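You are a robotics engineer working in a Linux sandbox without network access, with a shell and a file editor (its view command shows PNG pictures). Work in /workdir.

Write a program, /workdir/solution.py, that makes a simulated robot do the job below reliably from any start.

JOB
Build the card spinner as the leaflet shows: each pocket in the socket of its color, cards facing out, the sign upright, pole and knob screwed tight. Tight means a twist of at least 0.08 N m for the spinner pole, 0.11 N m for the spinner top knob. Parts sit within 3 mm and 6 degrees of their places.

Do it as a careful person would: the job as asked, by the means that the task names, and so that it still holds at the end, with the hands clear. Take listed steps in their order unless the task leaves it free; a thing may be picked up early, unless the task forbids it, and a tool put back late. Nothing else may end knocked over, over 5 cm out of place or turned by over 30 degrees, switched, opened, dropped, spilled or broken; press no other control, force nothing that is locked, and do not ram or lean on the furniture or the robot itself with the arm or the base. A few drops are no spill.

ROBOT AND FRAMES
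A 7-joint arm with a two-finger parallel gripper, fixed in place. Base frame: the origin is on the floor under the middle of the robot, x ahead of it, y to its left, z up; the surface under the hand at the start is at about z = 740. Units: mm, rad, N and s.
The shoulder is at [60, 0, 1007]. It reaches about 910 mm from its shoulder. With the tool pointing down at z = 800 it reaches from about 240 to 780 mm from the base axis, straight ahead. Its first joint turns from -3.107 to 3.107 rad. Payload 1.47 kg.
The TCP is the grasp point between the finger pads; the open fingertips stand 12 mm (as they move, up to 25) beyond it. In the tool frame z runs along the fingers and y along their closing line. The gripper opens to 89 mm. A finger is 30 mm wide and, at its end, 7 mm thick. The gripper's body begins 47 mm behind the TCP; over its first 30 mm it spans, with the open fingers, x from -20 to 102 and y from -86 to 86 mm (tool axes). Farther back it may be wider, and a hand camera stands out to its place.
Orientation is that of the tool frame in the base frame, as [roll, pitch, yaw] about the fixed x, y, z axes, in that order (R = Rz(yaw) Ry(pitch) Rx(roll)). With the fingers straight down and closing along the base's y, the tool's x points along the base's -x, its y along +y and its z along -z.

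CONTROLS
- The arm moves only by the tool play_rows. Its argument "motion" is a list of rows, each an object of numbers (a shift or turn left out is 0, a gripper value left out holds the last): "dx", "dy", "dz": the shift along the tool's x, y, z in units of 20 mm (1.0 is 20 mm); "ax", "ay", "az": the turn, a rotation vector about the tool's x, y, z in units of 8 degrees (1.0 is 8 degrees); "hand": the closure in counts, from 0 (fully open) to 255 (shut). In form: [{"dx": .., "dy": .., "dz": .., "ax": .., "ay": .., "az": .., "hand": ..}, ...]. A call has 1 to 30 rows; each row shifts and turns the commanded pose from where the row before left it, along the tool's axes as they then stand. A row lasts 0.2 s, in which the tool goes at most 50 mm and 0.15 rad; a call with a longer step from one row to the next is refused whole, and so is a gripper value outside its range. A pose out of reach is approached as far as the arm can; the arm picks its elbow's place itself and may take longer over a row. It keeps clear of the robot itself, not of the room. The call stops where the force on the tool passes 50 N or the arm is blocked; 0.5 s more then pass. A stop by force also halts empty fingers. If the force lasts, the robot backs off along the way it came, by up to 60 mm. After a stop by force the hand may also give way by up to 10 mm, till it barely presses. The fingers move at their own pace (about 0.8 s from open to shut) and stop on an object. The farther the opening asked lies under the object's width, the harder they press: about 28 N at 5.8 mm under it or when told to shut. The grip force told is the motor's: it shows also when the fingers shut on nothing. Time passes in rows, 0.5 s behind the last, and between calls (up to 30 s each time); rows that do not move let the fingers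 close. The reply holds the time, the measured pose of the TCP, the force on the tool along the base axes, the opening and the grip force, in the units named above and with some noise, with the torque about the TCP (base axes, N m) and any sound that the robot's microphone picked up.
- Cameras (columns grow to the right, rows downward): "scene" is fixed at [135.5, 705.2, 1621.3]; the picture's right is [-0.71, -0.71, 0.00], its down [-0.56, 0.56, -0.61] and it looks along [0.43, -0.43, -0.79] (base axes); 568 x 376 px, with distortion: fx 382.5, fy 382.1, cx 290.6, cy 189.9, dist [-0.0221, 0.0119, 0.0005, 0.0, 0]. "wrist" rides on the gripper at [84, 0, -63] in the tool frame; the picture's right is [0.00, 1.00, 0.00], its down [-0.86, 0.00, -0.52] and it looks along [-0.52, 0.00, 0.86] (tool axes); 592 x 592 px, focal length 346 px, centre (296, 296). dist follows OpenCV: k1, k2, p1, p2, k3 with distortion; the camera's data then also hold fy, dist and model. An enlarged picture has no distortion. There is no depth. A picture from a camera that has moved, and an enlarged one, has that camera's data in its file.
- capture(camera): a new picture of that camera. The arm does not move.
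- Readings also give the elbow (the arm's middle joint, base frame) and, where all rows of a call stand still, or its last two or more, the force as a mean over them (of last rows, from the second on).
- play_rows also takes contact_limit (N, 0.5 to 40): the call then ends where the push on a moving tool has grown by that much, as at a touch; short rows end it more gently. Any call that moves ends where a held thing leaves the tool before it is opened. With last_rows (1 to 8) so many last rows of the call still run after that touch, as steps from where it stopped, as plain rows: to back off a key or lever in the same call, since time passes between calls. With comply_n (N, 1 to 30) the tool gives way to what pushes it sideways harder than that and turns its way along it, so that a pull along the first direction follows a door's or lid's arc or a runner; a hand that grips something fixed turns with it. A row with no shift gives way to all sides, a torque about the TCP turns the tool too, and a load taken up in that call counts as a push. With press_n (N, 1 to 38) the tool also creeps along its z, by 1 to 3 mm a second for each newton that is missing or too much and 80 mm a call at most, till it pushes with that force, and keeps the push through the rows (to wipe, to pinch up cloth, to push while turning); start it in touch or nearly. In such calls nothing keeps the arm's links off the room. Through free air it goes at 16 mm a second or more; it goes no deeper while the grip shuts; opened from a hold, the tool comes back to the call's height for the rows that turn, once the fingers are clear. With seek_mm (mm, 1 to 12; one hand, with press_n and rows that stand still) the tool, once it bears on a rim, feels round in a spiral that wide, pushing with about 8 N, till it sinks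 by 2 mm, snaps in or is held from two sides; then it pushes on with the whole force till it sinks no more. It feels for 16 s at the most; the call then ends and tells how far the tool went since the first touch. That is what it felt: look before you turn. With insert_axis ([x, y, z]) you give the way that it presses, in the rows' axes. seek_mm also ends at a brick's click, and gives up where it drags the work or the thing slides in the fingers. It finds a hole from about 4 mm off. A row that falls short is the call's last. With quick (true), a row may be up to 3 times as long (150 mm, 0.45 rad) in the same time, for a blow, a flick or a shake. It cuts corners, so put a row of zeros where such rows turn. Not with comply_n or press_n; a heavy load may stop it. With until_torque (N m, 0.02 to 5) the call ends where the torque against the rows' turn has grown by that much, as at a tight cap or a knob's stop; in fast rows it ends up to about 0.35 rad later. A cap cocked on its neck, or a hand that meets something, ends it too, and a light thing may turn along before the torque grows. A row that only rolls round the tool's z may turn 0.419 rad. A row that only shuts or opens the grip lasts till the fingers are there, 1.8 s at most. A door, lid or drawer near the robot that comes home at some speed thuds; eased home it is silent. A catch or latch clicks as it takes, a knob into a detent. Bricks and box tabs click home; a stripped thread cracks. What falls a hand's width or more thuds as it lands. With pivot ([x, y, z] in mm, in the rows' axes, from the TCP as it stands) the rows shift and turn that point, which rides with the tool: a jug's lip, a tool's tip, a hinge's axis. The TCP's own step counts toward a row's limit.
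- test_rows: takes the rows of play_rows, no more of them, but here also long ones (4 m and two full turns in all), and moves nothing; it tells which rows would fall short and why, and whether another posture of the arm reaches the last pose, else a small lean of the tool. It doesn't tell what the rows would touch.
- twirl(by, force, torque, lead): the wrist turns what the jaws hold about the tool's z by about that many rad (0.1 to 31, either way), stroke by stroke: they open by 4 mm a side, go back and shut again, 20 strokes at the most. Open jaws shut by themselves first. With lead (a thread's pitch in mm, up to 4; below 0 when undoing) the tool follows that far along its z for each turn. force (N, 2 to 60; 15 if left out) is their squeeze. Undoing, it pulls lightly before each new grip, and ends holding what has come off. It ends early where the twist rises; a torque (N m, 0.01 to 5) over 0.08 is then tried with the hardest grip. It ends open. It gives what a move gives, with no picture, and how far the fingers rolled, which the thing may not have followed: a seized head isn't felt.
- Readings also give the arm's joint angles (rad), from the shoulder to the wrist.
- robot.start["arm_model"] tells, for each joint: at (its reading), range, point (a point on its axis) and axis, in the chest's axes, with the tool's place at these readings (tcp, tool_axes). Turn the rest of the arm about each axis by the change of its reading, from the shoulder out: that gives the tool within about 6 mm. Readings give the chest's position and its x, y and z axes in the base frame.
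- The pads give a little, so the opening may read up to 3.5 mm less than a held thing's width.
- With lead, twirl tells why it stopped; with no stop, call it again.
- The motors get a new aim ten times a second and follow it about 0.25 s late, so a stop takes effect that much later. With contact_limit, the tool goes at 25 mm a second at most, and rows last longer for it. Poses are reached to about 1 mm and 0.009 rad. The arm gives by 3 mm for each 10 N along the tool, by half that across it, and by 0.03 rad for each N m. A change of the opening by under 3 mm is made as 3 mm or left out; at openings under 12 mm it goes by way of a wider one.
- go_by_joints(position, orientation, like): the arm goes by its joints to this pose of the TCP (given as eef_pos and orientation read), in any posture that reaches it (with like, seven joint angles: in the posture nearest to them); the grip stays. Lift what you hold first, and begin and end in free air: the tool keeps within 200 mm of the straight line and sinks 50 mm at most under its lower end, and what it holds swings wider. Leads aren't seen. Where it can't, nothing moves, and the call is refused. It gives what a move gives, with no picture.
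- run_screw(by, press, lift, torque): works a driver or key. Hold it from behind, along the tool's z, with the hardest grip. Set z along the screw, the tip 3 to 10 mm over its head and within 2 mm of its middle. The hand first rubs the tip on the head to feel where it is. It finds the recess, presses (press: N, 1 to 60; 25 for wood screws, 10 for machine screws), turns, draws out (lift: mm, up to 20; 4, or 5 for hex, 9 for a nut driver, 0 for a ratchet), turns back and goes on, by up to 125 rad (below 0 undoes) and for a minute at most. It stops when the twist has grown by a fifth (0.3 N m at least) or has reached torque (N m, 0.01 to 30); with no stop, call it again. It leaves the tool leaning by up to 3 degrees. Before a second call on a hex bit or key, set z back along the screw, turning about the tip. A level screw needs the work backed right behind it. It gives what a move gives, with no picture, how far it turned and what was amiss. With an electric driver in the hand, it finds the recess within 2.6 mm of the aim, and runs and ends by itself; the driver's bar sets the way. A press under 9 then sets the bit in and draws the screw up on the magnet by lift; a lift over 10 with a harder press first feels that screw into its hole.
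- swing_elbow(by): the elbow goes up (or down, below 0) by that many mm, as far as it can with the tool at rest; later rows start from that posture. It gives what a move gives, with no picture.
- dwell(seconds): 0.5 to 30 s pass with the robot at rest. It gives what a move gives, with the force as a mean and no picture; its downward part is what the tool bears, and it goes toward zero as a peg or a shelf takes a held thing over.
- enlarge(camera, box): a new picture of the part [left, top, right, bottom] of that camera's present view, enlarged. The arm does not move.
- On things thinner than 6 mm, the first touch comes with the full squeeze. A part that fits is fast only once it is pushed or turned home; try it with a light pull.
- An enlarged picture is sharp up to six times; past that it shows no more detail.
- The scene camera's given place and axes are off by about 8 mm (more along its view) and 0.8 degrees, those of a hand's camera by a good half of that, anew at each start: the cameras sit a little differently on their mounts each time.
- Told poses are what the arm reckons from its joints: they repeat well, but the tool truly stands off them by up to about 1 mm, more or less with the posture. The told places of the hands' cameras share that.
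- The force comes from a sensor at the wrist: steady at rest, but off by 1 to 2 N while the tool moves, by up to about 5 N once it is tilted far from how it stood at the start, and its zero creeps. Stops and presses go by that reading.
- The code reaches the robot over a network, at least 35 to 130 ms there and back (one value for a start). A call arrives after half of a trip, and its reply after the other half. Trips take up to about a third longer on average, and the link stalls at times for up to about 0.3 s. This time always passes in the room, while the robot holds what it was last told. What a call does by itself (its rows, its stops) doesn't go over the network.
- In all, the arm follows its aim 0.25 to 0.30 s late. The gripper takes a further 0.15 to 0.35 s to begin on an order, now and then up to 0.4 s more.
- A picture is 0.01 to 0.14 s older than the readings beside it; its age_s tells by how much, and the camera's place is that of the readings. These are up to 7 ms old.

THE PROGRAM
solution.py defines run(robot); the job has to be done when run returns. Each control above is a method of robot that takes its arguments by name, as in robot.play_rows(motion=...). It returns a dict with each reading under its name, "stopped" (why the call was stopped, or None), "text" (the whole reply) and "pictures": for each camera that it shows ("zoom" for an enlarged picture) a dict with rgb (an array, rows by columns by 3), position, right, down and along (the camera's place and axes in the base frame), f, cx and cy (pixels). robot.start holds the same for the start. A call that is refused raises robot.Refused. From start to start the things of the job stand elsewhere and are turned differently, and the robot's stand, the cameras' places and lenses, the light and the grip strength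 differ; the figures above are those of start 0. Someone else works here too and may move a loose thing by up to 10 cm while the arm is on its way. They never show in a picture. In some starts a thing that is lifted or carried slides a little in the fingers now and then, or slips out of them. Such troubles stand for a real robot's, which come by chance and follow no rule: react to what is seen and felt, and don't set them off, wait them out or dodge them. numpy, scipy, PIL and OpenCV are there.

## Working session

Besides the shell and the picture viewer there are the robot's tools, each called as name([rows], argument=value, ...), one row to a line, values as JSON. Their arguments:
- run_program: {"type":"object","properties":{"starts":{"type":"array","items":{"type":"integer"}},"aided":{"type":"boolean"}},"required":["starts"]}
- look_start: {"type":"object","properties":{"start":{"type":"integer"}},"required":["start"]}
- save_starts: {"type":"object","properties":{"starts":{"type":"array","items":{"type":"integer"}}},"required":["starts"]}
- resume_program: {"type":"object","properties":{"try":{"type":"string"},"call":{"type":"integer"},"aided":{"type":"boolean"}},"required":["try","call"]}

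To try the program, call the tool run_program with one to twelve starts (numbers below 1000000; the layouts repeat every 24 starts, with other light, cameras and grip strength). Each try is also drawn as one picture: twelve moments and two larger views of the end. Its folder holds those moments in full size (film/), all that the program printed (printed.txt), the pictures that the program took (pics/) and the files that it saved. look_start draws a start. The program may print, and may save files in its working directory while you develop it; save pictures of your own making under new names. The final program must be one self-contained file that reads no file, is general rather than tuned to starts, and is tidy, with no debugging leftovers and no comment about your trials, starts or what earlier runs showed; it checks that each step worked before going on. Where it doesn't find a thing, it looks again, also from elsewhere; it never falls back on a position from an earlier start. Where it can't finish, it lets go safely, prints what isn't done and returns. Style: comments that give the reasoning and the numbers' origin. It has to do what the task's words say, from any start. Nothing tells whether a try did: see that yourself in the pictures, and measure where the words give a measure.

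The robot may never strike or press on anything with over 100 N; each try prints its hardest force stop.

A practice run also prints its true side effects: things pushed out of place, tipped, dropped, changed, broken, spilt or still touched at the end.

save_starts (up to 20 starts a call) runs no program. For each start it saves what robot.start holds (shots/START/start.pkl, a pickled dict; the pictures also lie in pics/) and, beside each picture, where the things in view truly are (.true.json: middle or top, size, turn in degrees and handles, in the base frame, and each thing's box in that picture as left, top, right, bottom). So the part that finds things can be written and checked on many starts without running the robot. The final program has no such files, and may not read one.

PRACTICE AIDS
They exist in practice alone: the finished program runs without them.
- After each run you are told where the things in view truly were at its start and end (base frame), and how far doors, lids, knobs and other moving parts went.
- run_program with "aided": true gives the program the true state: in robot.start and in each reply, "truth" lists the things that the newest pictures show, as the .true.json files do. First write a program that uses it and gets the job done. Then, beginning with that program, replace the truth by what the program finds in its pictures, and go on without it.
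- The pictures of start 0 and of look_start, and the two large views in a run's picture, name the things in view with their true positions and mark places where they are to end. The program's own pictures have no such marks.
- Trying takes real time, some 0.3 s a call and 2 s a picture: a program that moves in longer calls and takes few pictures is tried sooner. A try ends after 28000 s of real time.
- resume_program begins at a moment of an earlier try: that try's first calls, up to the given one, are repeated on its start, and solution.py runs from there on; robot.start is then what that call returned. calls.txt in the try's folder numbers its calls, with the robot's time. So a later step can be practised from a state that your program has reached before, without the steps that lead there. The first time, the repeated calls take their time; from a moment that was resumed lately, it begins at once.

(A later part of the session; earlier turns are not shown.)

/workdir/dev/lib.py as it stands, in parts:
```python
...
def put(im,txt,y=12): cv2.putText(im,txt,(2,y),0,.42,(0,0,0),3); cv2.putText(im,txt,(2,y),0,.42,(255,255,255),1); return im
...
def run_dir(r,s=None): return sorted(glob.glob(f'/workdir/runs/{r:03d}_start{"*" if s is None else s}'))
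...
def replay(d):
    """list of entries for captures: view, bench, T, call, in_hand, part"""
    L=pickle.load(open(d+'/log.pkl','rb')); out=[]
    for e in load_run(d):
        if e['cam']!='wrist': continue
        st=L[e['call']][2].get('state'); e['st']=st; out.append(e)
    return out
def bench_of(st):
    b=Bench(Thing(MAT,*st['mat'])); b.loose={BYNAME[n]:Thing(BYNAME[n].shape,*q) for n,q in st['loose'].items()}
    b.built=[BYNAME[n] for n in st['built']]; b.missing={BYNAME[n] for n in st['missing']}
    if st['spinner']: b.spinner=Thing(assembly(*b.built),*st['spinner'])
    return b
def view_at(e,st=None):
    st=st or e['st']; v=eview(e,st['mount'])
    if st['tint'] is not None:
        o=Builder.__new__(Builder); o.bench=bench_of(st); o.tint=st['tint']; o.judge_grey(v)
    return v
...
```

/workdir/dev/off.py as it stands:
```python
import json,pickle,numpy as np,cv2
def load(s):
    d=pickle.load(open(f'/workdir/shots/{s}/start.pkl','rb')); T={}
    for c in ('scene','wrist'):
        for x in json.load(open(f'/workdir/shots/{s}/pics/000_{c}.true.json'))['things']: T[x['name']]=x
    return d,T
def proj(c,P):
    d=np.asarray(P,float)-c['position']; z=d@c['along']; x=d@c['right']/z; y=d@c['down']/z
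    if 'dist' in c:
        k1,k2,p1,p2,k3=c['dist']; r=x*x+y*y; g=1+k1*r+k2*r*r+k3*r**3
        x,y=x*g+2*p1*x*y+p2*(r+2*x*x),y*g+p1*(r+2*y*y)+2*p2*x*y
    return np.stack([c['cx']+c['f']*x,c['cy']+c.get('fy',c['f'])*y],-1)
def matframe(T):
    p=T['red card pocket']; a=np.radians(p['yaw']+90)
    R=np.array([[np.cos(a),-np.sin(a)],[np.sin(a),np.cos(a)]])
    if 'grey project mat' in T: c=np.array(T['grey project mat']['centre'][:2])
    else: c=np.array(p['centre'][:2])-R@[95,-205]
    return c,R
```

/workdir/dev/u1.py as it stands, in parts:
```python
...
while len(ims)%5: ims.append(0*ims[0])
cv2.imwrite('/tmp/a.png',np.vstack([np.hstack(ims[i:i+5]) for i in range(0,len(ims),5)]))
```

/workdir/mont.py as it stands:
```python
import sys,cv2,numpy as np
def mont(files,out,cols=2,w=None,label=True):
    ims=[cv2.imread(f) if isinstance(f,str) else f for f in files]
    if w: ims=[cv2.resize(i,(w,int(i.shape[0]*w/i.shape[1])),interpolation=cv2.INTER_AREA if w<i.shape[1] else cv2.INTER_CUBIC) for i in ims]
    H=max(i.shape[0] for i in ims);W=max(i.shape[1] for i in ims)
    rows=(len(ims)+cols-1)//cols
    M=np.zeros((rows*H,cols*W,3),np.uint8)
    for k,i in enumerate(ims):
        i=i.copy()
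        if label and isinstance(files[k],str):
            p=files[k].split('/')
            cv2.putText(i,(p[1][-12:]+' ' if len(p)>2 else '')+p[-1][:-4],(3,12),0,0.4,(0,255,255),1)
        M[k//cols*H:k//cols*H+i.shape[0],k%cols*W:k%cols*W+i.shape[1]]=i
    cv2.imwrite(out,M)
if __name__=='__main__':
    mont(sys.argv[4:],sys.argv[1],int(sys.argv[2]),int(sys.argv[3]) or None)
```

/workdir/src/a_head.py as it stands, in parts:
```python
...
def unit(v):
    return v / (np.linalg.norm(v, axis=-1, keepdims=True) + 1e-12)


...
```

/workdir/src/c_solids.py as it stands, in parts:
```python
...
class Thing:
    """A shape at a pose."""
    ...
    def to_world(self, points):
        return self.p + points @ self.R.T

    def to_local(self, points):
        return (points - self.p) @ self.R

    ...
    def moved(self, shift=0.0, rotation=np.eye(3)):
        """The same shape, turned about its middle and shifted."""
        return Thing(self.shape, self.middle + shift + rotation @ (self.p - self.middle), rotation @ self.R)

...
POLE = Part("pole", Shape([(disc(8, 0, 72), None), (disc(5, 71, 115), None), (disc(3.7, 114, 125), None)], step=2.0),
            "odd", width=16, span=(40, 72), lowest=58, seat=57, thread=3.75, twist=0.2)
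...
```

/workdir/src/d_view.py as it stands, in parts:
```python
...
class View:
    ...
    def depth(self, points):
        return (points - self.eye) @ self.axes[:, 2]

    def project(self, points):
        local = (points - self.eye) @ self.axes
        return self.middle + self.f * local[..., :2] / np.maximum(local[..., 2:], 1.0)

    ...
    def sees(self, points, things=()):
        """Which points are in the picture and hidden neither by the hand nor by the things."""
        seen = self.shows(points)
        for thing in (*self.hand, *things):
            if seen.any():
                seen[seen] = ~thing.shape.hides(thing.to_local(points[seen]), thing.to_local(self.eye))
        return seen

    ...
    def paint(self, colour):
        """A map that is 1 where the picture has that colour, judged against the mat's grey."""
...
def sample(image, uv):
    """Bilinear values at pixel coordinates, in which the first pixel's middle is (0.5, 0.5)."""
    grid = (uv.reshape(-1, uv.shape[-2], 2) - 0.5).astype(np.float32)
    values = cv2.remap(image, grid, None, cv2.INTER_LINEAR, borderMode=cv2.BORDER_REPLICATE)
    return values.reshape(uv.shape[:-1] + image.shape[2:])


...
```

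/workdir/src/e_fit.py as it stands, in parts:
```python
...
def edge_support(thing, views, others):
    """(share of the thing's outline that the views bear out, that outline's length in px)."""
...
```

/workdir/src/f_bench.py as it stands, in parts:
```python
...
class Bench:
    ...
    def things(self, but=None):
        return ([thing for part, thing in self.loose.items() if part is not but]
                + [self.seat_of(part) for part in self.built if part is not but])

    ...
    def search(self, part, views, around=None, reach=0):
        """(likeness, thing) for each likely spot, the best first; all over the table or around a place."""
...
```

```bash
cd /workdir && cat dev/tail.py dev/lib.py dev/drop.py dev/f1.py mk.sh; for s in 141 130; do echo == $s; tail -40 runs/016_start$s/out.txt | cut -c1-200; done
```

```text
# ================= development logger
import pickle, time as _time, traceback, os, sys
np.set_printoptions(precision=2, suppress=True, linewidth=200)
LOG = []; TRUTH = {}; SNAP = []; _B = []
_NAMES = {FOOT: 'spinner foot', RING: 'bearing ring', TURNTABLE: 'spinner turntable', COLLAR: 'brass collar', POLE: 'spinner pole', PLATE: 'sign plate', DRUM: 'sign drum', KNOB: 'spinner top knob', HOLDER: 'pole peg holder', **{p: p.colour + ' card pocket' for p in POCKETS}}
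def _pose(t): return None if t is None else (t.p.copy(), t.R.copy())
def _state():
    if not _B: return None
    b = _B[0]; n = b.bench
    return dict(mount=b.mount, tint=b.tint, part=b.part and b.part.name, in_hand=_pose(b.in_hand), mat=_pose(n.mat), loose={p.name: _pose(t) for p, t in n.loose.items()}, built=[p.name for p in n.built], spinner=_pose(n.spinner), missing=[p.name for p in n.missing])
class _Proxy:
    def __init__(s, r):
        s._r = r; s.start = dict(r.start); s.Refused = r.Refused; s._keep('start', {}, r.start, True)
    def _keep(s, name, kw, reply, full=False):
        e = dict(reply)
        if e.get('pictures'):
            e['state'] = _state()
            if not full: e['pictures'] = {c: {k: v for k, v in p.items() if k != 'rgb'} for c, p in e['pictures'].items()}
        t = e.get('truth', []); t = t['things'] if isinstance(t, dict) else t
        for x in t:
            o = TRUTH.get(x['name'])
            if o and np.linalg.norm(np.subtract(o['centre'], x['centre'])) > 6 and not (_B and _B[0].part and _NAMES[_B[0].part] == x['name']):
                print('      TRUTH moved', x['name'], o['centre'], '->', x['centre'], 'yaw', x['yaw'], 'tilt', x['tilt'])
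            TRUTH[x['name']] = dict(x, call=len(LOG))
        if 'eef_pos' in e and name != 'start':
            extra = [l[:170] for l in e['text'].split('\n') if l.split(':')[0] not in ('time', 'eef_pos', 'orientation', 'contact_force', 'wrist_torque', 'opening', 'finger_force', 'joint angles', 'elbow', 'chest position', 'chest axes', "joints allow a turn about the tool's z of", 'mean force') and 'the force on the tool changed' not in l and 'so far' not in l]
            if extra: print('      #%d' % len(LOG), name, e['eef_pos'], 'F', e['contact_force'], 'o', e['opening'], extra)
        LOG.append((name, kw, e))
    def __getattr__(s, name):
        f = getattr(s._r, name)
        def call(**kw):
            try:
                reply = f(**kw)
            except s.Refused as e:
                print('   REFUSED', name, e); raise
            s._keep(name, kw, reply); return reply
        return call
def _err(part, t):
    x = TRUTH.get(_NAMES[part])
    if x is None or t is None: return ''
    dz = _B[0].bench.mat.p[2] - 749 if _B else 0
    return 'err %s tilt %.0f/%d%s' % ((t.middle - x['centre'] - dz * UP).round(1), np.degrees(t.tilt), x['tilt'], '' if part.is_round else ' yaw %.1f/%d' % (np.degrees(heading(t.R[:, 0])), x['yaw']))
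def _hook(cls, name, after, before=None):
    f = getattr(cls, name)
    def g(self, *a, **k):
        pre = before(self, *a, **k) if before else None
        r = f(self, *a, **k)
        try: after(self, r, pre, *a, **k)
        except Exception: traceback.print_exc(file=sys.stdout)
        return r
    setattr(cls, name, g)
def _t(): return '#%d t%.0f' % (len(LOG) - 1, _B[0].arm.reply['time'])
def _nop(*a, **k): pass
_hook(Builder, '__init__', lambda s, *a: _B.append(s))
_hook(Builder, 'install', _nop, lambda s, p: print('==', p.name, _t(), 'cpu %.0f' % _time.process_time()))
_hook(Builder, 'get_bearings', lambda s, *a: print('mat', s.bench.mat.p, 'true', TRUTH.get('grey project mat', {}).get('centre'), 'mount', s.mount * [1, 1, 1, 57, 57, 57]))
_hook(Builder, 'find', lambda s, r, pre, p: print('  find', p.name, r, _t()))
_hook(Bench, 'search', lambda s, r, pre, p, v, *a: print('  search', p.name, len(v), 'views', ['%.2f' % x[0] for x in r[:3]], _err(p, r[0][1]) if r else '', _t()))
_hook(Bench, 'refine', lambda s, r, pre, p, v: print('  refine', p.name, r, '%.2f' % likeness(s.loose[p], v, s.things(p)), _err(p, s.loose[p]), _t()))
_hook(Bench, 'follow_spinner', lambda s, r, pre, v, *a: print('  spinner', r, '%.2f' % likeness(s.spinner, v, list(s.loose.values())), 'moved', (s.spinner.p - pre.p).round(1)[:2], 'err', (s.spinner.p - TRUTH.get('spinner foot', dict(centre=[0, 0, 0]))['centre']).round(1)[:2], 'yaw %.1f/%s' % (np.degrees(heading(s.spinner.R[:, 0])), TRUTH.get('spinner turntable', {}).get('yaw')), _t()), lambda s, *a: s.spinner)
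_hook(Builder, 'take', lambda s, r, pre, p: print('  took', p.name, 'o', s.arm.opening, 'held', s.in_hand.p, _err(p, s.load), 'lean %.0f' % np.degrees(np.arcsin(s.arm.R[2, 0])), 'q', s.arm.joints, _t()))
def _after_hold(s, v, pre):
    h = v.hand; v.hand = h[:2]
    print('  hold %.2f (was %.2f)' % (likeness(s.load, [v], []), likeness(pre.carried_to(s.arm.p, s.arm.R), [v], [])), 'shift', (s.arm.R @ (s.in_hand.middle - pre.middle)).round(1), 'turn %.1f' % np.degrees(np.linalg.norm(turn_of(s.in_hand.R @ pre.R.T))), _err(s.part, s.load), _t()); v.hand = h
_hook(Builder, 'check_hold', _after_hold, lambda s: s.in_hand)
_hook(Builder, 'lower', lambda s, r, pre, by, *a, **k: print('  lower left %.1f' % (s.above_seat() if s.part and s.bench.spinner and np.linalg.norm((s.load.p - s.bench.spinner.p)[:2]) < 60 else s.arm.p[2] - pre[2] + by), 'drift', (s.arm.p - pre)[:2].round(1), 'F', s.arm.force, 'touch' if s.arm.reply['stopped'] else '', _t()), lambda s, *a, **k: s.arm.p)
def _aim(s, r, pre, p, v):
    b = _B[0]; x = TRUTH.get(_NAMES[p]); f = TRUTH.get(_NAMES[POLE if p.mate is POLE else TURNTABLE if TURNTABLE in s.built else FOOT])
    print('  aim', (s.spinner.p - pre.p).round(1)[:2], 'rel err', ((s.spinner.p - b.load.middle) - np.subtract(f['centre'], x['centre']))[:2].round(1) if x and f else '')
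_hook(Bench, 'take_aim', _aim, lambda s, *a: s.spinner)
_hook(Builder, 'is_caught', lambda s, r, pre: print('  caught', r, 'left %.1f' % s.above_seat(), [(e['eef_pos'][2], e['contact_force'][2]) for n, k, e in LOG[-2:] if 'eef_pos' in e], _t()))
_hook(Builder, 'screw', lambda s, r, pre, p: print('  screw', r, _err(p, s.bench.loose[p]), _t()))
_hook(Builder, 'confirm', lambda s, r, pre, p: print('  confirmed', p.name, _err(p, s.bench.seat_of(p)), _t()))
_hook(Builder, 'put_down', lambda s, r, pre, g: print('  put down', r, _t()))
_run = run
def run(robot):
    t = _time.time(); c = _time.process_time(); real = sys.stdout; sys.stdout = open('out.txt', 'w', buffering=1)
    try: _run(_Proxy(robot))
    except Exception: traceback.print_exc(file=sys.stdout)
    finally:
        sys.stdout.close(); sys.stdout = real
        pickle.dump(LOG, open('log.pkl', 'wb'))
        lines = open('out.txt').read().strip().split('\n')
        for l in [l for l in lines[:-1] if (l[:1].isalpha() and not l.startswith(('mat ', 'search'))) or 'leant' in l][:8] + lines[-1:]: print(l[:120])
        print('calls', len(LOG), 'real %.0f cpu %.0f' % (_time.time() - t, _time.process_time() - c))
def _seated(s, r, pre, p, v):
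    seen = fit(s.seat_of(p), v, s.things(p), RESTING / 3)
    print('  seated', r, '%.2f' % likeness(seen, v, s.things(p)), 'len %.0f' % edge_support(seen, v, s.things(p))[1], 'off', seen.middle - s.seat_of(p).middle)
_hook(Bench, 'is_seated', _seated)
import sys,glob,pickle,json
sys.path.insert(0,'/workdir'); sys.path.insert(0,'/workdir/dev')
from mont import mont
from off import load,matframe
for _f in sorted(glob.glob('/workdir/src/*.py')): exec(compile(open(_f).read(),_f,'exec'))
np.set_printoptions(precision=2,suppress=True,linewidth=170)
def rlog(r): return pickle.load(open(glob.glob(f'/workdir/runs/{r:03d}_*/log.pkl')[0],'rb'))
def rect(view,o,ex,ey,hx,hy,s=6,step=5):
    X,Y=np.meshgrid(np.arange(-hx,hx,1/s)+.5/s,np.arange(hy,-hy,-1/s)-.5/s)
    im=sample(view.rgb,view.project(np.array(o)+X[...,None]*ex+Y[...,None]*ey))[...,::-1].copy()
    for x in range(-hx//step*step,hx,step):
        u=int((x+hx)*s); cv2.line(im,(u,0),(u,8),(0,0,255)); 
        if x%(2*step)==0: cv2.putText(im,str(x),(u-8,20),0,.4,(0,0,255))
        for y in range(-hy//step*step,hy,step): cv2.circle(im,(u,int((hy-y)*s)),1,(255,0,255),-1)
    for y in range(-hy//step*step,hy,step):
        if y%(2*step)==0: cv2.putText(im,str(y),(2,int((hy-y)*s)+4),0,.4,(0,0,255))
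    return im
NAMES={'spinner foot':FOOT,'bearing ring':RING,'spinner turntable':TURNTABLE,'brass collar':COLLAR,'spinner pole':POLE,'sign plate':PLATE,'sign drum':DRUM,'spinner top knob':KNOB,'pole peg holder':HOLDER,**{p.colour+' card pocket':p for p in POCKETS}}
TRUE={p:n for n,p in NAMES.items()}
def true_thing(x,dz=0):
    sh=NAMES[x['name']].shape; R=about_z(np.radians(x['yaw']))
    if sh is KNOB.shape and x['tilt']>10: R=R@turn([0,-np.radians(x['tilt']),0])
    t=Thing(sh,[0,0,0],R); t=t.moved(np.array(x['centre'])-t.middle)
    if x['tilt']<3: t.p[2]=x['foot_top_z'][0]
    t.p[2]+=dz
    return t
def things_of(T): return {n:true_thing(x) for n,x in T.items() if n in NAMES}
MOUNTS=pickle.load(open('/workdir/dev/mounts.pkl','rb'))
def draw(view,things,others=(),s=1,im=None,hand=False,col=(0,255,0)):
    if im is None: im=cv2.resize(view.rgb[...,::-1],None,fx=s,fy=s,interpolation=cv2.INTER_CUBIC)
    for t in things:
        P,n,w=outline(t,view,[o for o in list(things)+list(others) if o is not t])
        for u in view.project(P)*s: cv2.circle(im,(int(u[0]),int(u[1])),0 if s<2 else 1,col,-1)
    if hand:
        h=view.hand; view.hand=[]
        for t in h:
            P,n,w=outline(t,view,[o for o in h if o is not t])
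            for u in view.project(P)*s: cv2.circle(im,(int(u[0]),int(u[1])),1,(0,255,255),-1)
        view.hand=h
    return im
def crop(view,t,others=(),size=300,things=None,margin=1.25):
    c=view.project(t.middle); r=view.f*t.shape.radius/view.depth(t.middle)*margin; s=size/(2*r)
    A=np.array([[s,0,size/2-c[0]*s+s/2-.5],[0,s,size/2-c[1]*s+s/2-.5]])
    im=cv2.warpAffine(view.rgb[...,::-1].copy(),A,(size,size),flags=cv2.INTER_CUBIC)
    for k,x in enumerate(things or [t]):
        P,n,w=outline(x,view,others)
        for u in (view.project(P)-c)*s+size/2: cv2.circle(im,(int(u[0]),int(u[1])),0 if size<400 else 1,[(0,255,0),(255,0,255),(0,255,255)][k%3],-1)
    return im
def put(im,txt,y=12): cv2.putText(im,txt,(2,y),0,.42,(0,0,0),3); cv2.putText(im,txt,(2,y),0,.42,(255,255,255),1); return im
def eview(e,mount,k='w'): return View(e[k],hand_at(e['p'],e['R'],e.get('o',89))[:2],mount)
def run_dir(r,s=None): return sorted(glob.glob(f'/workdir/runs/{r:03d}_start{"*" if s is None else s}'))
def load_run(d):
    """list of dicts: pic, p, R, o, T (truth so far), call"""
    L=pickle.load(open(d+'/log.pkl','rb')); files=sorted(glob.glob(d+'/pics/*.png'),key=lambda f:int(f.split('/')[-1].split('_')[0])); files=[f for f in files if not f.split('/')[-1].startswith('000_')]
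    out=[]; T={}; k=0
    for i,(name,kw,e) in enumerate(L):
        if 'eef_pos' in e: p=np.array(e['eef_pos']); R=Rotation.from_euler('xyz',e['orientation']).as_matrix(); o=e['opening']
        t=e.get('truth',[]); t=t['things'] if isinstance(t,dict) else t
        T={**T,**{x['name']:x for x in t}}
        for c,pic in (e.get('pictures') or {}).items():
            if 'rgb' not in pic:
                pic=dict(pic); pic['rgb']=cv2.imread(files[k])[...,::-1].copy(); k+=1
            out.append(dict(cam=c if c!='zoom' else 'zoom '+kw['camera'],w=pic,p=p,R=R,o=o,T=T,now={x['name'] for x in t},call=i))
    return out
def survey_views(d):
    E=[e for e in load_run(d) if e['cam']=='wrist']; vs=[eview(e,np.zeros(6)) for e in E[:8]]
    m,z,a,sh=calibrate(vs[1:]); [v.remount(m) for v in vs]
    return vs,z,a,E[7]['T']
BYNAME={p.name:p for p in [*STEPS,HOLDER]}
def replay(d):
    """list of entries for captures: view, bench, T, call, in_hand, part"""
    L=pickle.load(open(d+'/log.pkl','rb')); out=[]
    for e in load_run(d):
        if e['cam']!='wrist': continue
        st=L[e['call']][2].get('state'); e['st']=st; out.append(e)
    return out
def bench_of(st):
    b=Bench(Thing(MAT,*st['mat'])); b.loose={BYNAME[n]:Thing(BYNAME[n].shape,*q) for n,q in st['loose'].items()}
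    b.built=[BYNAME[n] for n in st['built']]; b.missing={BYNAME[n] for n in st['missing']}
    if st['spinner']: b.spinner=Thing(assembly(*b.built),*st['spinner'])
    return b
def view_at(e,st=None):
    st=st or e['st']; v=eview(e,st['mount'])
    if st['tint'] is not None:
        o=Builder.__new__(Builder); o.bench=bench_of(st); o.tint=st['tint']; o.judge_grey(v)
    return v
def load_at(e):
    st=e['st']; return Thing(BYNAME[st['part']].shape,*st['in_hand']).carried_to(e['p'],e['R']) if st['part'] else None

# ---- development only: lets chosen parts fall, to practise the recovery
_rng = None; _TODO = None
_take = Builder.take
def _take_and_drop(s, part):
    global _rng, _TODO
    _take(s, part)
    if _rng is None:
        key = int(abs(s.bench.mat.p[0] * 1000)) ; _rng = np.random.default_rng(key)
        _TODO = _CHOOSE(_rng); print('  will drop', [p.name for p in _TODO])
    if part in _TODO:
        _TODO.remove(part); a = s.arm
        s.rise(110 if part.socket is not None or part is POLE else 60)
        spot = s.planner.free_spots(part, s.load.middle, 130)[0][1]
        for _ in range(50):
            R = turn(unit(_rng.normal(size=3) * [1, 1, 0]) * _rng.uniform(0.6, 1.1) * (0.3 if part is TURNTABLE else 1)) @ hand_axes(a.outward(spot) + _rng.uniform(-2, 2))
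            t = s.in_hand.carried_to(spot, R); p = spot + (spot - t.middle) * [1, 1, 0] + (spot[2] + _rng.uniform(60, 110) - t.heights[0]) * UP
            if a.strain(p, R) < 2 and s.planner.room(p, R, 85, s.bench.things(part)) > 20: break
        s.travel(p, R)
        a.set_fingers(wide_of(part, 8)); a.rest(3); a.set_fingers(0); a.rest()
        print('  DROPPED', part.name, _t()); s.check_grip()
Builder.take = _take_and_drop
def _CHOOSE(r): return [POLE, POCKETS[0], POCKETS[2], DRUM] + [[RING, KNOB], [COLLAR, PLATE]][r.integers(2)]
# replay searches: f1.py run start part calls...
from lib import *
d=run_dir(int(sys.argv[1]),int(sys.argv[2]))[0]; part=BYNAME[sys.argv[3]]; R=replay(d)
first=[e for e in R if e['st'] and e['st']['tint'] is not None][0]['st']
fv=[view_at(e,first) for e in R[1:4]]
for grp in sys.argv[4:]:
    last,n=map(int,grp.split(':')); E=[e for e in R if e['call']<=last][-n:]
    b=bench_of(E[-1]['st']); b.loose.pop(part,None)
    vs=[view_at(e) for e in E]; c=E[-1]['T'][TRUE[part]]
    print(grp,c['centre'],c['tilt'],[('%.2f'%s,t.middle.round(),int(np.degrees(t.tilt))) for s,t in b.search(part,vs)[:3]])
#!/bin/bash
cd /workdir; cat src/*.py > solution.py; [ "$1" = final ] || cat dev/tail.py "$@" >> solution.py; python3 -c "exec(compile(open('solution.py').read(),'solution.py','exec'))" && wc -l solution.py
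== 141
  search pole 5 views ['0.85', '0.58', '0.54'] err [ 0.4 -1.  -0. ] tilt 90/90 #415 t564
  search pole 5 views ['0.66', '0.54', '0.53'] err [-45.1 149.4  -0. ] tilt 90/90 #427 t578
  search pole 5 views ['0.54', '0.54', '0.50'] err [253.1 108.7 111.5] tilt 0/90 #443 t605
  search pole 6 views ['0.81', '0.66', '0.62'] err [ 0.2 -1.2  0.1] tilt 90/90 #456 t623
  search pole 6 views ['0.65', '0.58', '0.58'] err [141.4 -68.    0.1] tilt 90/90 #469 t651
  find pole False #469 t651
pole: it isn't to be seen
== pole #470 t659 cpu 125
  search pole 3 views ['0.86', '0.81', '0.76'] err [3.9 1.3 0. ] tilt 90/90 #480 t671
  search pole 5 views ['0.84', '0.58', '0.56'] err [ 0.3 -1.2 -0.1] tilt 90/90 #491 t687
  search pole 5 views ['0.68', '0.56', '0.55'] err [-44.5 120.5  -0. ] tilt 90/90 #503 t702
  search pole 5 views ['0.56', '0.53', '0.50'] err [253.3 108.7 111.5] tilt 0/90 #519 t727
  search pole 6 views ['0.63', '0.62', '0.59'] err [141.4 -67.5   0.1] tilt 90/90 #532 t746
  find pole False #532 t746
pole: it isn't to be seen
== pole #533 t754 cpu 140
  search pole 3 views ['0.84', '0.80', '0.76'] err [4.  1.6 0. ] tilt 90/90 #543 t766
  search pole 5 views ['0.74', '0.58', '0.54'] err [ 1.1 -0.5  0. ] tilt 90/90 #554 t782
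  search pole 5 views ['0.66', '0.54', '0.52'] err [-44.9 144.3  -0. ] tilt 90/90 #566 t797
  search pole 5 views ['0.55', '0.54', '0.53'] err [ -45.1 -218.1   -0. ] tilt 90/90 #582 t824
  search pole 6 views ['0.65', '0.63', '0.60'] err [141.6 -68.    0.1] tilt 90/90 #595 t844
  find pole False #595 t844
pole: it isn't to be seen
== pole #596 t851 cpu 155
  search pole 3 views ['0.91', '0.81', '0.76'] err [4.7 2.  0. ] tilt 90/90 #606 t862
  search pole 5 views ['0.82', '0.61', '0.55'] err [4.6 1.6 0. ] tilt 90/90 #617 t876
  search pole 5 views ['0.68', '0.55', '0.54'] err [-44.6 140.3  -0. ] tilt 90/90 #629 t891
  search pole 5 views ['0.55', '0.52', '0.50'] err [253.4 108.6 111.5] tilt 0/90 #645 t917
  search pole 6 views ['0.63', '0.58', '0.56'] err [141.3 -68.3   0.1] tilt 90/90 #658 t936
  find pole False #658 t936
pole: it isn't to be seen
== pole #659 t945 cpu 172
  search pole 3 views ['0.88', '0.82', '0.76'] err [4.2 2.  0. ] tilt 90/90 #669 t955
  search pole 5 views ['0.80', '0.59', '0.57'] err [3.3 1.9 0.1] tilt 90/90 #680 t968
  search pole 5 views ['0.66', '0.57', '0.53'] err [-44.6 143.7  -0. ] tilt 90/90 #692 t983
  search pole 5 views ['0.57', '0.55', '0.50'] err [253.3 108.4 111.5] tilt 0/90 #708 t1008
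  search pole 6 views ['0.67', '0.55', '0.55'] err [141.7 -67.9   0.1] tilt 90/90 #721 t1027
  find pole False #721 t1027
pole: it isn't to be seen
Not done: pole, yellow pocket, green pocket, blue pocket, red pocket, sign plate, sign drum, top knob
== 130
  search pole 5 views ['0.76', '0.75', '0.66'] err [-82.2  -0.8   0.1] tilt 90/90 #232 t295
  search pole 5 views ['0.69', '0.60', '0.56'] err [-98.1 168.5  -9.1] tilt 90/90 #244 t312
  search pole 5 views ['0.71', '0.60', '0.56'] err [-100.1  338.    -8.8] tilt 90/90 #256 t328
  search pole 6 views ['0.77', '0.71', '0.68'] err [ -83.8 -199.1    0. ] tilt 90/90 #269 t347
  search pole 6 views ['0.77', '0.69', '0.69'] err [2.1 0.9 0.1] tilt 90/90 #282 t376
  find pole False #282 t376
pole: it isn't to be seen
== pole #283 t387 cpu 90
  search pole 3 views ['0.90', '0.84', '0.84'] err [3.  0.5 0. ] tilt 90/90 #293 t398
  search pole 5 views ['0.77', '0.75', '0.72'] err [2.2 0.9 0. ] tilt 90/90 #303 t412
  search pole 5 views ['0.69', '0.68', '0.62'] err [-100.6 -202.7   -9. ] tilt 90/90 #315 t428
  search pole 5 views ['0.60', '0.58', '0.57'] err [113.5  70.9 111.5] tilt 0/90 #327 t444
  search pole 6 views ['0.77', '0.67', '0.65'] err [2.1 1.  0. ] tilt 90/90 #340 t461
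  find pole False #340 t461
pole: it isn't to be seen
== pole #341 t472 cpu 111
  search pole 3 views ['0.89', '0.84', '0.83'] err [3.2 0.  0. ] tilt 90/90 #351 t483
  search pole 5 views ['0.77', '0.75', '0.63'] err [2.  0.7 0. ] tilt 90/90 #361 t497
  search pole 5 views ['0.61', '0.58', '0.58'] err [113.2  71.5 112.5] tilt 0/90 #373 t513
  search pole 5 views ['0.71', '0.68', '0.63'] err [-100.7 -197.9   -8.9] tilt 90/90 #385 t527
  search pole 6 views ['0.77', '0.69', '0.68'] err [2.1 0.8 0. ] tilt 90/90 #398 t546
  find pole False #398 t546
pole: it isn't to be seen
== pole #399 t557 cpu 132
  search pole 3 views ['0.89', '0.85', '0.82'] err [ 3.3 -0.2  0. ] tilt 90/90 #409 t567
  search pole 5 views ['0.76', '0.73', '0.62'] err [-82.2  -1.6   0.1] tilt 90/90 #419 t579
  search pole 5 views ['0.71', '0.68', '0.60'] err [-100.7 -197.7   -8.9] tilt 90/90 #431 t595
  search pole 5 views ['0.60', '0.60', '0.57'] err [113.2  71.9 111.5] tilt 0/90 #443 t610
  search pole 6 views ['0.76', '0.68', '0.67'] err [2.2 1.  0.1] tilt 90/90 #456 t628
  find pole False #456 t628
pole: it isn't to be seen
== pole #457 t639 cpu 152
  search pole 3 views ['0.90', '0.87', '0.85'] err [3. 0. 0.] tilt 90/90 #467 t649
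  search pole 5 views ['0.75', '0.75', '0.63'] err [-82.2  -0.7   0. ] tilt 90/90 #477 t661
  search pole 5 views ['0.72', '0.59', '0.58'] err [-100.4  208.4   -9.2] tilt 90/90 #489 t677
  search pole 5 views ['0.72', '0.65', '0.62'] err [-100.8 -196.6   -8.9] tilt 90/90 #501 t691
  search pole 6 views ['0.78', '0.67', '0.66'] err [1.9 0.8 0. ] tilt 90/90 #514 t710
  find pole False #514 t710
pole: it isn't to be seen
Not done: pole, yellow pocket, green pocket, blue pocket, red pocket, sign plate, sign drum, top knob
```

```bash
cd /workdir && cat > dev/q1.py <<'EOF'
from lib import *
ims=[]
for s,calls in ((141,(415,)),(130,(303,)),(131,None)):
    d=run_dir(16,s)[0]; R=replay(d)
    if calls is None:
        E=[e for e in R if e['T'].get('spinner pole',{}).get('tilt',0)>60][:5]
    else: E=[e for e in R if e['call']<=calls[0]][-5:]
    for e in E:
        c=e['T']['spinner pole']; v=view_at(e)
        t=Thing(POLE.shape,[0,0,0]); t=t.moved(np.array(c['centre'])-t.middle)
        cc=v.project(t.middle); r=v.f*80/v.depth(t.middle); size=300; k=size/(2*r)
        A=np.array([[k,0,size/2-cc[0]*k],[0,k,size/2-cc[1]*k]])
        im=cv2.warpAffine(v.rgb[...,::-1].copy(),A,(size,size),flags=cv2.INTER_CUBIC)
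        ims.append(put(im,f"{s} #{e['call']} d{v.depth(t.middle):.0f}"))
cv2.imwrite('tmp/a.png',np.vstack([np.hstack(ims[i:i+5]) for i in range(0,15,5)]))
EOF
cd dev && python3 q1.py; ls ../tmp | head -3; ls tmp 2>/dev/null
```

```text
a.png
a.txt
b.png
```

```bash
cd /workdir && sed -i "s#'tmp/a.png'#'/workdir/tmp/a.png'#" dev/q1.py && python3 dev/q1.py
```

```text
(no output)
```

View /workdir/tmp/a.png

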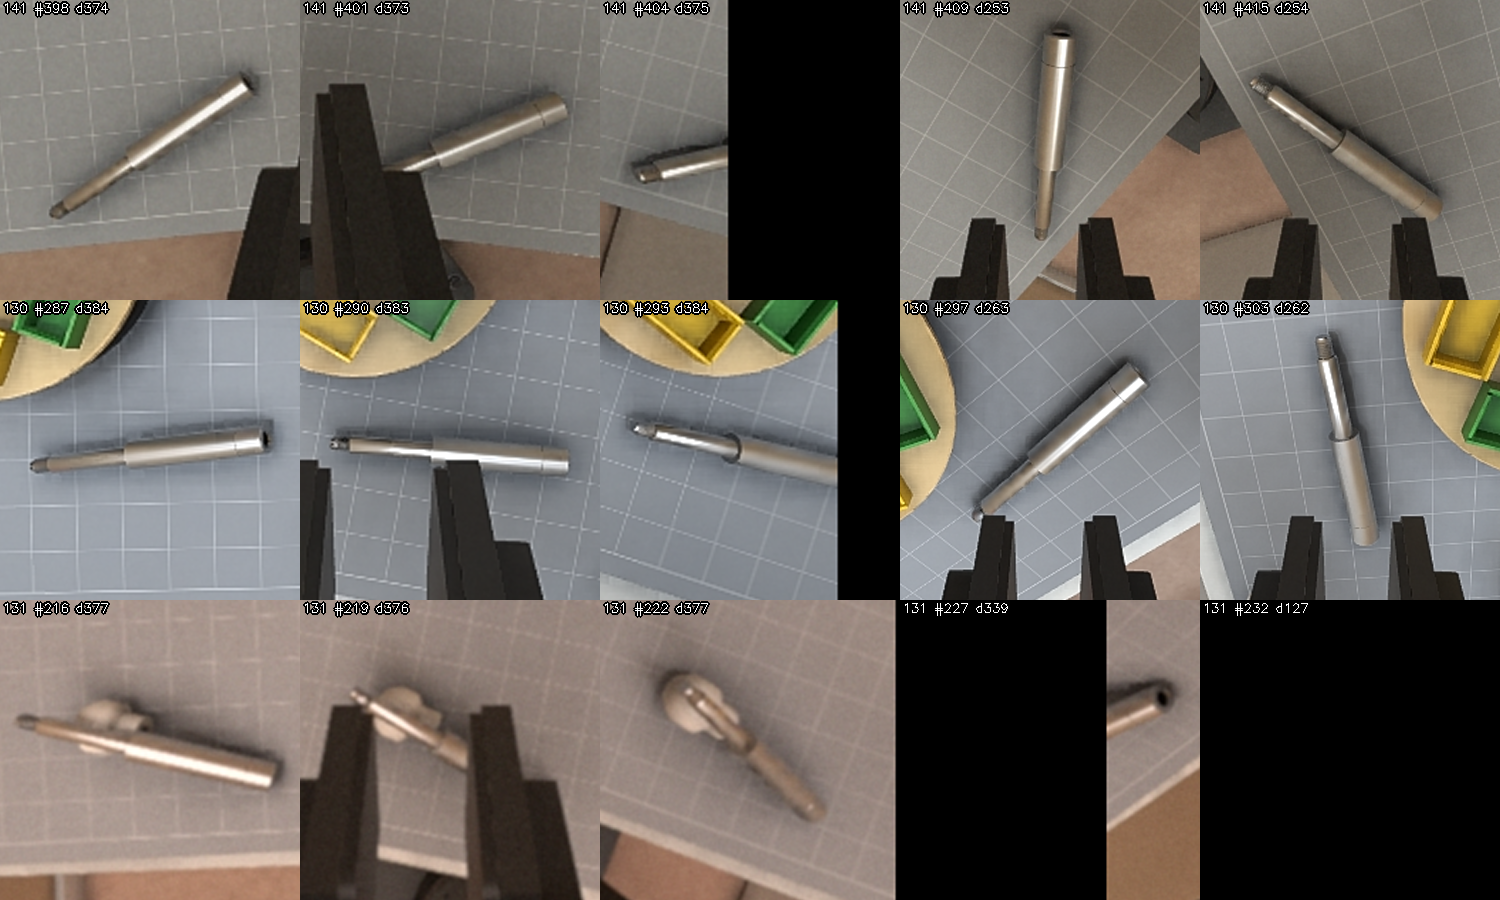

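```bash
cd /workdir && grep -n "search pole\|find pole\|DROPPED" runs/016_start131/out.txt | head -20; cat > dev/q2.py <<'EOF'
from lib import *
def odd_share(t,vs,others,col='odd'):
    f=a=0
    for v in vs:
        sh=t.shape; P=t.to_world(sh.skin[:800]); facing=((sh.skin_normals[:800]@t.R.T)*unit(v.eye-P)).sum(1); k=facing>.2
        k[k]=v.sees(P[k],[t,*others])
        if k.sum()<2: continue
        w=facing[k]*(v.f/v.depth(P[k]))**2; f+=sample(v.paint(col),v.project(P[k])[None])[0]@w; a+=w.sum()
    return f/max(a,1e-6)
for s,groups in ((141,('404:3','415:5','427:5','456:6','469:6')),(130,('293:3','303:5','315:5','269:6','282:6')),(131,('222:3',))):
    d=run_dir(16,s)[0]; R=replay(d)
    for g in groups:
        last,n=map(int,g.split(':')); E=[e for e in R if e['call']<=last]
        wide=[k for k in range(len(E)) if E[k]['R'][2,0]>0.4][-3:]
        E=[E[k] for k in wide]+(E[-(n-3):] if n>3 else [])
        b=bench_of(E[-1]['st']); b.loose.pop(POLE,None); vs=[view_at(e) for e in E]; c=np.array(E[-1]['T']['spinner pole']['centre']); oth=b.things()
        print(s,g)
        for sc,t in b.search(POLE,vs)[:4]:
            print('   %.2f edge %.2f odd %.2f pale %.2f'%(sc,edge_support(t,vs,oth)[0],odd_share(t,vs,oth),odd_share(t,vs,oth,'pale')/.65),'ends %.2f %.2f'%tuple(odd_share(t.moved(k*t.R[:,2]),vs,oth) for k in (-110,110)),'err',(t.middle-c).round(),'mat',b.mat.to_local(t.middle).round(), 'per view',np.array([edge_support(t,[v],oth)[0] for v in vs]))
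EOF
python3 dev/q2.py
```

```text
51:  DROPPED brass collar #124 t182
80:  DROPPED pole #211 t293
83:  search pole 3 views ['0.77', '0.75', '0.69'] err [ -66.4 -357.6  -25. ] tilt 90/74 #222 t306
84:  search pole 5 views ['0.62', '0.61', '0.61'] err [ -59.3 -297.6  -15.9] tilt 90/74 #232 t321
85:  search pole 5 views ['0.66', '0.63', '0.61'] err [  2.8   1.4 -16. ] tilt 90/74 #244 t335
86:  search pole 5 views ['0.62', '0.61', '0.55'] err [  35.7 -298.1   50.3] tilt 0/74 #256 t355
87:  search pole 6 views ['0.67', '0.66', '0.64'] err [ -70.  -222.6  -24.9] tilt 90/74 #269 t374
88:  search pole 6 views ['0.67', '0.66', '0.65'] err [398.6  64.4 -25. ] tilt 90/74 #282 t403
89:  find pole False #282 t403
92:  search pole 3 views ['0.77', '0.74', '0.72'] err [-63.1  36.6 -16. ] tilt 90/74 #293 t423
93:  search pole 5 views ['0.71', '0.62', '0.59'] err [ -3.8   1.7 -16. ] tilt 90/74 #303 t435
97:  search pole 3 views ['0.75', '0.75', '0.71'] err [-63.2  35.6 -16. ] tilt 90/74 #320 t459
98:  search pole 5 views ['0.66', '0.64', '0.64'] err [ -3.6   1.1 -16. ] tilt 90/74 #330 t472
102:  search pole 3 views ['0.75', '0.75', '0.70'] err [-63.   37.8 -16. ] tilt 90/74 #347 t497
103:  search pole 5 views ['0.65', '0.62', '0.56'] err [ -4.5  -1.7 -16. ] tilt 90/74 #357 t509
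107:  search pole 3 views ['0.74', '0.74', '0.70'] err [ -66.  -385.8  -25. ] tilt 90/74 #374 t534
141 404:3
   0.87 edge 0.64 odd 0.84 pale 1.00 ends 0.10 0.28 err [4. 2. 0.] mat [-155. -107.    8.] per view [0.59 0.71 0.67]
   0.81 edge 0.58 odd 0.12 pale 1.00 ends 0.17 0.22 err [-45. 194.   0.] mat [-202.   86.    8.] per view [0.73 0.44 0.61]
   0.76 edge 0.55 odd 0.22 pale 1.00 ends 0.16 0.21 err [ -43. -293.   -9.] mat [-203. -402.   -1.] per view [0.56 0.01 0.  ]
   0.75 edge 0.53 odd 0.25 pale 1.00 ends 0.23 0.14 err [ -42. -141.    0.] mat [-201. -249.    8.] per view [0.49 0.54 0.  ]
141 415:5
   0.85 edge 0.61 odd 0.74 pale 0.99 ends 0.08 0.25 err [ 0. -1.  0.] mat [-158. -110.    8.] per view [0.65 0.39 0.59 0.62 0.69]
   0.75 edge 0.53 odd 0.22 pale 1.00 ends 0.14 0.10 err [ -42. -297.   -9.] mat [-203. -406.   -1.] per view [0.53 0.   0.   0.   0.  ]
   0.69 edge 0.44 odd 0.14 pale 0.92 ends 0.13 0.15 err [ -41. -124.    0.] mat [-201. -232.    8.] per view [0.44 0.35 0.   0.45 0.54]
   0.63 edge 0.40 odd 0.34 pale 1.00 ends 0.08 0.10 err [ 184. -280.    0.] mat [  24. -390.    8.] per view [0.49 0.   0.   0.   0.19]
141 427:5
   0.82 edge 0.58 odd 0.75 pale 1.00 ends 0.10 0.31 err [3. 1. 0.] mat [-156. -108.    8.] per view [0.57 0.6  0.58 0.65 0.4 ]
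   0.75 edge 0.53 odd 0.22 pale 1.00 ends 0.16 0.22 err [ -43. -293.   -9.] mat [-203. -402.   -1.] per view [0.56 0.01 0.   0.   0.43]
   0.70 edge 0.48 odd 0.39 pale 1.00 ends 0.02 0.13 err [ 187. -280.    0.] mat [  27. -390.    8.] per view [0.48 0.   0.   0.   0.  ]
   0.70 edge 0.46 odd 0.25 pale 1.00 ends 0.24 0.12 err [ -42. -141.    0.] mat [-201. -249.    8.] per view [0.49 0.55 0.   0.   0.18]
141 456:6
   0.81 edge 0.57 odd 0.77 pale 1.00 ends 0.09 0.22 err [ 0. -1.  0.] mat [-159. -110.    8.] per view [0.65 0.39 0.57 0.68 0.61 0.48]
   0.63 edge 0.39 odd 0.63 pale 0.89 ends 0.19 0.11 err [262.  24.   0.] mat [103. -86.   8.] per view [0.39 0.42 0.   0.38 0.   0.38]
   0.62 edge 0.38 odd 0.17 pale 0.95 ends 0.19 0.09 err [-45. -87.   0.] mat [-205. -196.    8.] per view [0.16 0.29 0.   0.57 0.16 0.54]
   0.54 edge 0.18 odd 0.07 pale 0.40 ends 0.50 0.00 err [253. 109. 112.] mat [ 95.  -2. 119.] per view [0.73 0.14 0.   0.   0.   0.  ]
141 469:6
   0.77 edge 0.53 odd 0.17 pale 0.90 ends 0.12 0.33 err [-44. 145.   0.] mat [-202.   36.    8.] per view [0.62 0.47 0.51 0.   0.48 0.  ]
   0.70 edge 0.46 odd 0.83 pale 1.00 ends 0.10 0.32 err [ 1. -1.  0.] mat [-158. -110.    8.] per view [0.49 0.38 0.58 0.   0.41 0.  ]
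   0.67 edge 0.45 odd 0.31 pale 1.00 ends 0.12 0.05 err [ 179. -280.    0.] mat [  18. -390.    8.] per view [0.51 0.   0.   0.   0.   0.27]
   0.58 edge 0.34 odd 0.10 pale 0.25 ends 0.10 0.12 err [ 146. -122.   55.] mat [ -13. -231.   62.] per view [0.07 0.57 0.   0.   0.31 0.46]
130 293:3
   0.90 edge 0.67 odd 0.83 pale 1.00 ends 0.11 0.15 err [ 3.  0. -0.] mat [-116.  -45.    8.] per view [0.73 0.63 0.63]
   0.84 edge 0.62 odd 0.98 pale 1.00 ends 0.79 0.82 err [-100. -198.   -9.] mat [-220. -243.   -1.] per view [0.77 0.57 0.  ]
   0.84 edge 0.62 odd 0.98 pale 1.00 ends 0.86 0.85 err [-101.  238.   -9.] mat [-219.  192.   -1.] per view [0.   0.53 0.86]
   0.82 edge 0.59 odd 0.98 pale 1.00 ends 0.88 0.80 err [-101.   45.   -9.] mat [-220.   -0.   -1.] per view [0.55 0.71 0.57]
130 303:5
   0.81 edge 0.58 odd 0.85 pale 0.99 ends 0.82 0.55 err [-101.  242.   -9.] mat [-220.  196.   -1.] per view [0.   0.58 0.69 0.61 0.28]
   0.78 edge 0.55 odd 0.95 pale 0.99 ends 0.83 0.28 err [-99. 387.  -9.] mat [-217.  341.   -1.] per view [0.   0.67 0.48 0.58 0.  ]
   0.77 edge 0.54 odd 0.17 pale 1.00 ends 0.31 0.41 err [371.  75.  -9.] mat [252.  28.  -1.] per view [0.59 0.58 0.43 0.   0.  ]
   0.77 edge 0.52 odd 0.76 pale 0.99 ends 0.07 0.14 err [ 2.  1. -0.] mat [-117.  -45.    8.] per view [0.53 0.39 0.6  0.51 0.57]
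130 315:5
   0.84 edge 0.62 odd 0.98 pale 1.00 ends 0.86 0.85 err [-101.  238.   -9.] mat [-219.  192.   -1.] per view [0.   0.53 0.86 0.   0.  ]
   0.81 edge 0.59 odd 0.97 pale 1.00 ends 0.85 0.17 err [-101.  401.   -9.] mat [-220.  355.   -1.] per view [0.   0.6  0.59 0.   0.  ]
   0.79 edge 0.56 odd 0.43 pale 1.00 ends 0.11 0.29 err [ 366. -139.   -9.] mat [ 246. -186.   -1.] per view [0.63 0.52 0.   0.   0.  ]
   0.77 edge 0.54 odd 0.83 pale 1.00 ends 0.37 0.82 err [-101.   54.   -9.] mat [-220.    8.   -1.] per view [0.56 0.68 0.57 0.66 0.1 ]
130 269:6
   0.84 edge 0.60 odd 0.46 pale 1.00 ends 0.24 0.29 err [ 366. -112.   -9.] mat [ 247. -159.   -1.] per view [0.68 0.54 0.   0.43 0.   0.67]
   0.77 edge 0.53 odd 0.20 pale 1.00 ends 0.50 0.16 err [ -83. -192.   -0.] mat [-203. -238.    8.] per view [0.57 0.61 0.   0.67 0.27 0.47]
   0.75 edge 0.52 odd 0.92 pale 1.00 ends 0.09 0.67 err [-102.  400.   -9.] mat [-220.  355.   -1.] per view [0.   0.5  0.61 0.39 0.   0.  ]
   0.71 edge 0.47 odd 0.96 pale 0.99 ends 0.84 0.96 err [-100.  277.   -9.] mat [-219.  231.   -1.] per view [0.   0.51 0.91 0.3  0.07 0.  ]
130 282:6
   0.80 edge 0.57 odd 0.46 pale 1.00 ends 0.10 0.29 err [ 366. -140.   -9.] mat [ 247. -187.   -1.] per view [0.66 0.5  0.   0.   0.   0.63]
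   0.77 edge 0.53 odd 0.78 pale 0.99 ends 0.10 0.12 err [ 2.  1. -0.] mat [-117.  -45.    8.] per view [0.51 0.37 0.55 0.58 0.59 0.55]
   0.72 edge 0.48 odd 0.76 pale 1.00 ends 0.62 0.92 err [-99. -96.  -9.] mat [-219. -141.   -1.] per view [0.66 0.29 0.76 0.46 0.   0.43]
   0.71 edge 0.46 odd 0.81 pale 0.99 ends 0.64 0.83 err [-99. 125.  -9.] mat [-218.   80.   -1.] per view [0.81 0.32 0.69 0.37 0.27 0.55]
131 222:3
   0.77 edge 0.55 odd 0.67 pale 1.00 ends 0.02 0.70 err [ -66. -358.  -24.] mat [-215. -383.   -1.] per view [0.5  0.62 0.  ]
   0.75 edge 0.52 odd 0.49 pale 1.00 ends 0.26 0.40 err [-63.  37. -15.] mat [-207.   11.    8.] per view [0.48 0.69 0.49]
   0.69 edge 0.46 odd 0.07 pale 0.89 ends 0.08 0.38 err [393. -31. -24.] mat [249. -63.  -1.] per view [0.44 0.48 0.  ]
   0.63 edge 0.40 odd 0.17 pale 0.90 ends 0.17 0.45 err [ -80. -122.  -24.] mat [-226. -148.   -1.] per view [0.43 0.4  0.38]
```

```bash
cd /workdir && sed -n 88,112p runs/016_start131/out.txt | cut -c1-220; echo; grep -n "DROPPED" -A22 runs/016_start129/out.txt | cut -c1-200 | head -40; python3 dev/slides.py 12 13 14 15 2>&1 | tail -50
```

```text
  search pole 6 views ['0.67', '0.66', '0.65'] err [398.6  64.4 -25. ] tilt 90/74 #282 t403
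  find pole False #282 t403
pole: it isn't to be seen
== pole #283 t412 cpu 99
  search pole 3 views ['0.77', '0.74', '0.72'] err [-63.1  36.6 -16. ] tilt 90/74 #293 t423
  search pole 5 views ['0.71', '0.62', '0.59'] err [ -3.8   1.7 -16. ] tilt 90/74 #303 t435
pole: no free way
== pole #310 t448 cpu 106
   REFUSED go_by_joints it found no way there; nothing moved
  search pole 3 views ['0.75', '0.75', '0.71'] err [-63.2  35.6 -16. ] tilt 90/74 #320 t459
  search pole 5 views ['0.66', '0.64', '0.64'] err [ -3.6   1.1 -16. ] tilt 90/74 #330 t472
pole: no free way
== pole #337 t484 cpu 113
   REFUSED go_by_joints it found no way there; nothing moved
  search pole 3 views ['0.75', '0.75', '0.70'] err [-63.   37.8 -16. ] tilt 90/74 #347 t497
  search pole 5 views ['0.65', '0.62', '0.56'] err [ -4.5  -1.7 -16. ] tilt 90/74 #357 t509
pole: no free way
== pole #364 t521 cpu 119
   REFUSED go_by_joints it found no way there; nothing moved
  search pole 3 views ['0.74', '0.74', '0.70'] err [ -66.  -385.8  -25. ] tilt 90/74 #374 t534
pole: no free way
Not done: pole, yellow pocket, green pocket, blue pocket, red pocket, sign plate, sign drum, top knob

50:  DROPPED brass collar #124 t191
51-brass collar: it slipped out of the fingers
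52-== brass collar #126 t194 cpu 57
53-  search brass collar 3 views ['1.01', '0.76'] err [-2.2 -0.   0.2] tilt 90/90 #137 t205
54-  search brass collar 5 views ['1.07', '0.66'] err [-1.8  0.4  0.2] tilt 90/90 #147 t218
55-  find brass collar True #147 t218
56-brass collar: no grasp is free
57-== brass collar #149 t224 cpu 61
58-  search brass collar 2 views ['1.02', '0.72'] err [-1.6  0.4  0.2] tilt 90/90 #160 t236
59-brass collar: no grasp is free
60-== brass collar #162 t241 cpu 64
61-  search brass collar 2 views ['0.95', '0.70'] err [-1.4  0.4  0.2] tilt 90/90 #173 t253
62-brass collar: no grasp is free
63-== brass collar #175 t258 cpu 67
64-  search brass collar 2 views ['1.06', '0.72'] err [-1.6  0.4  0.2] tilt 90/90 #186 t271
65-brass collar: no grasp is free
66-== brass collar #188 t275 cpu 70
67-  search brass collar 2 views ['1.01', '0.72'] err [-1.7  0.5  0.2] tilt 90/90 #199 t288
68-brass collar: no grasp is free
69-Not done: brass collar, pole, yellow pocket, green pocket, blue pocket, red pocket, sign plate, sign drum, top knob
start48 108 spinner turntable tool [-0.9  2.2  0.6] world [ 2.  1. -1.] tilt 0 -> 1 moved [  12. -361.   20.] dt 6.3 []
start48 128 spinner turntable tool [-1.7  0.9 -1.6] world [ 2.1 -1.3  0.4] tilt 4 -> 2 moved [-1.  2. -9.] dt 26.0 ['contact_limit']
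start69 53 spinner foot tool [ 6.7 -0.7 -0.2] world [6.3 2.3 0.8] tilt 0 -> 0 moved [-37. -13.  -1.] dt 3.9 []
start69 83 bearing ring tool [ 2.3 -0.3 -0. ] world [ 2.3 -0.3  0. ] tilt 0 -> 0 moved [269. -68.  19.] dt 5.8 []
start69 136 SLIP spinner turntable z 862.6 t 200.5 held since 197.6 play_rows
```

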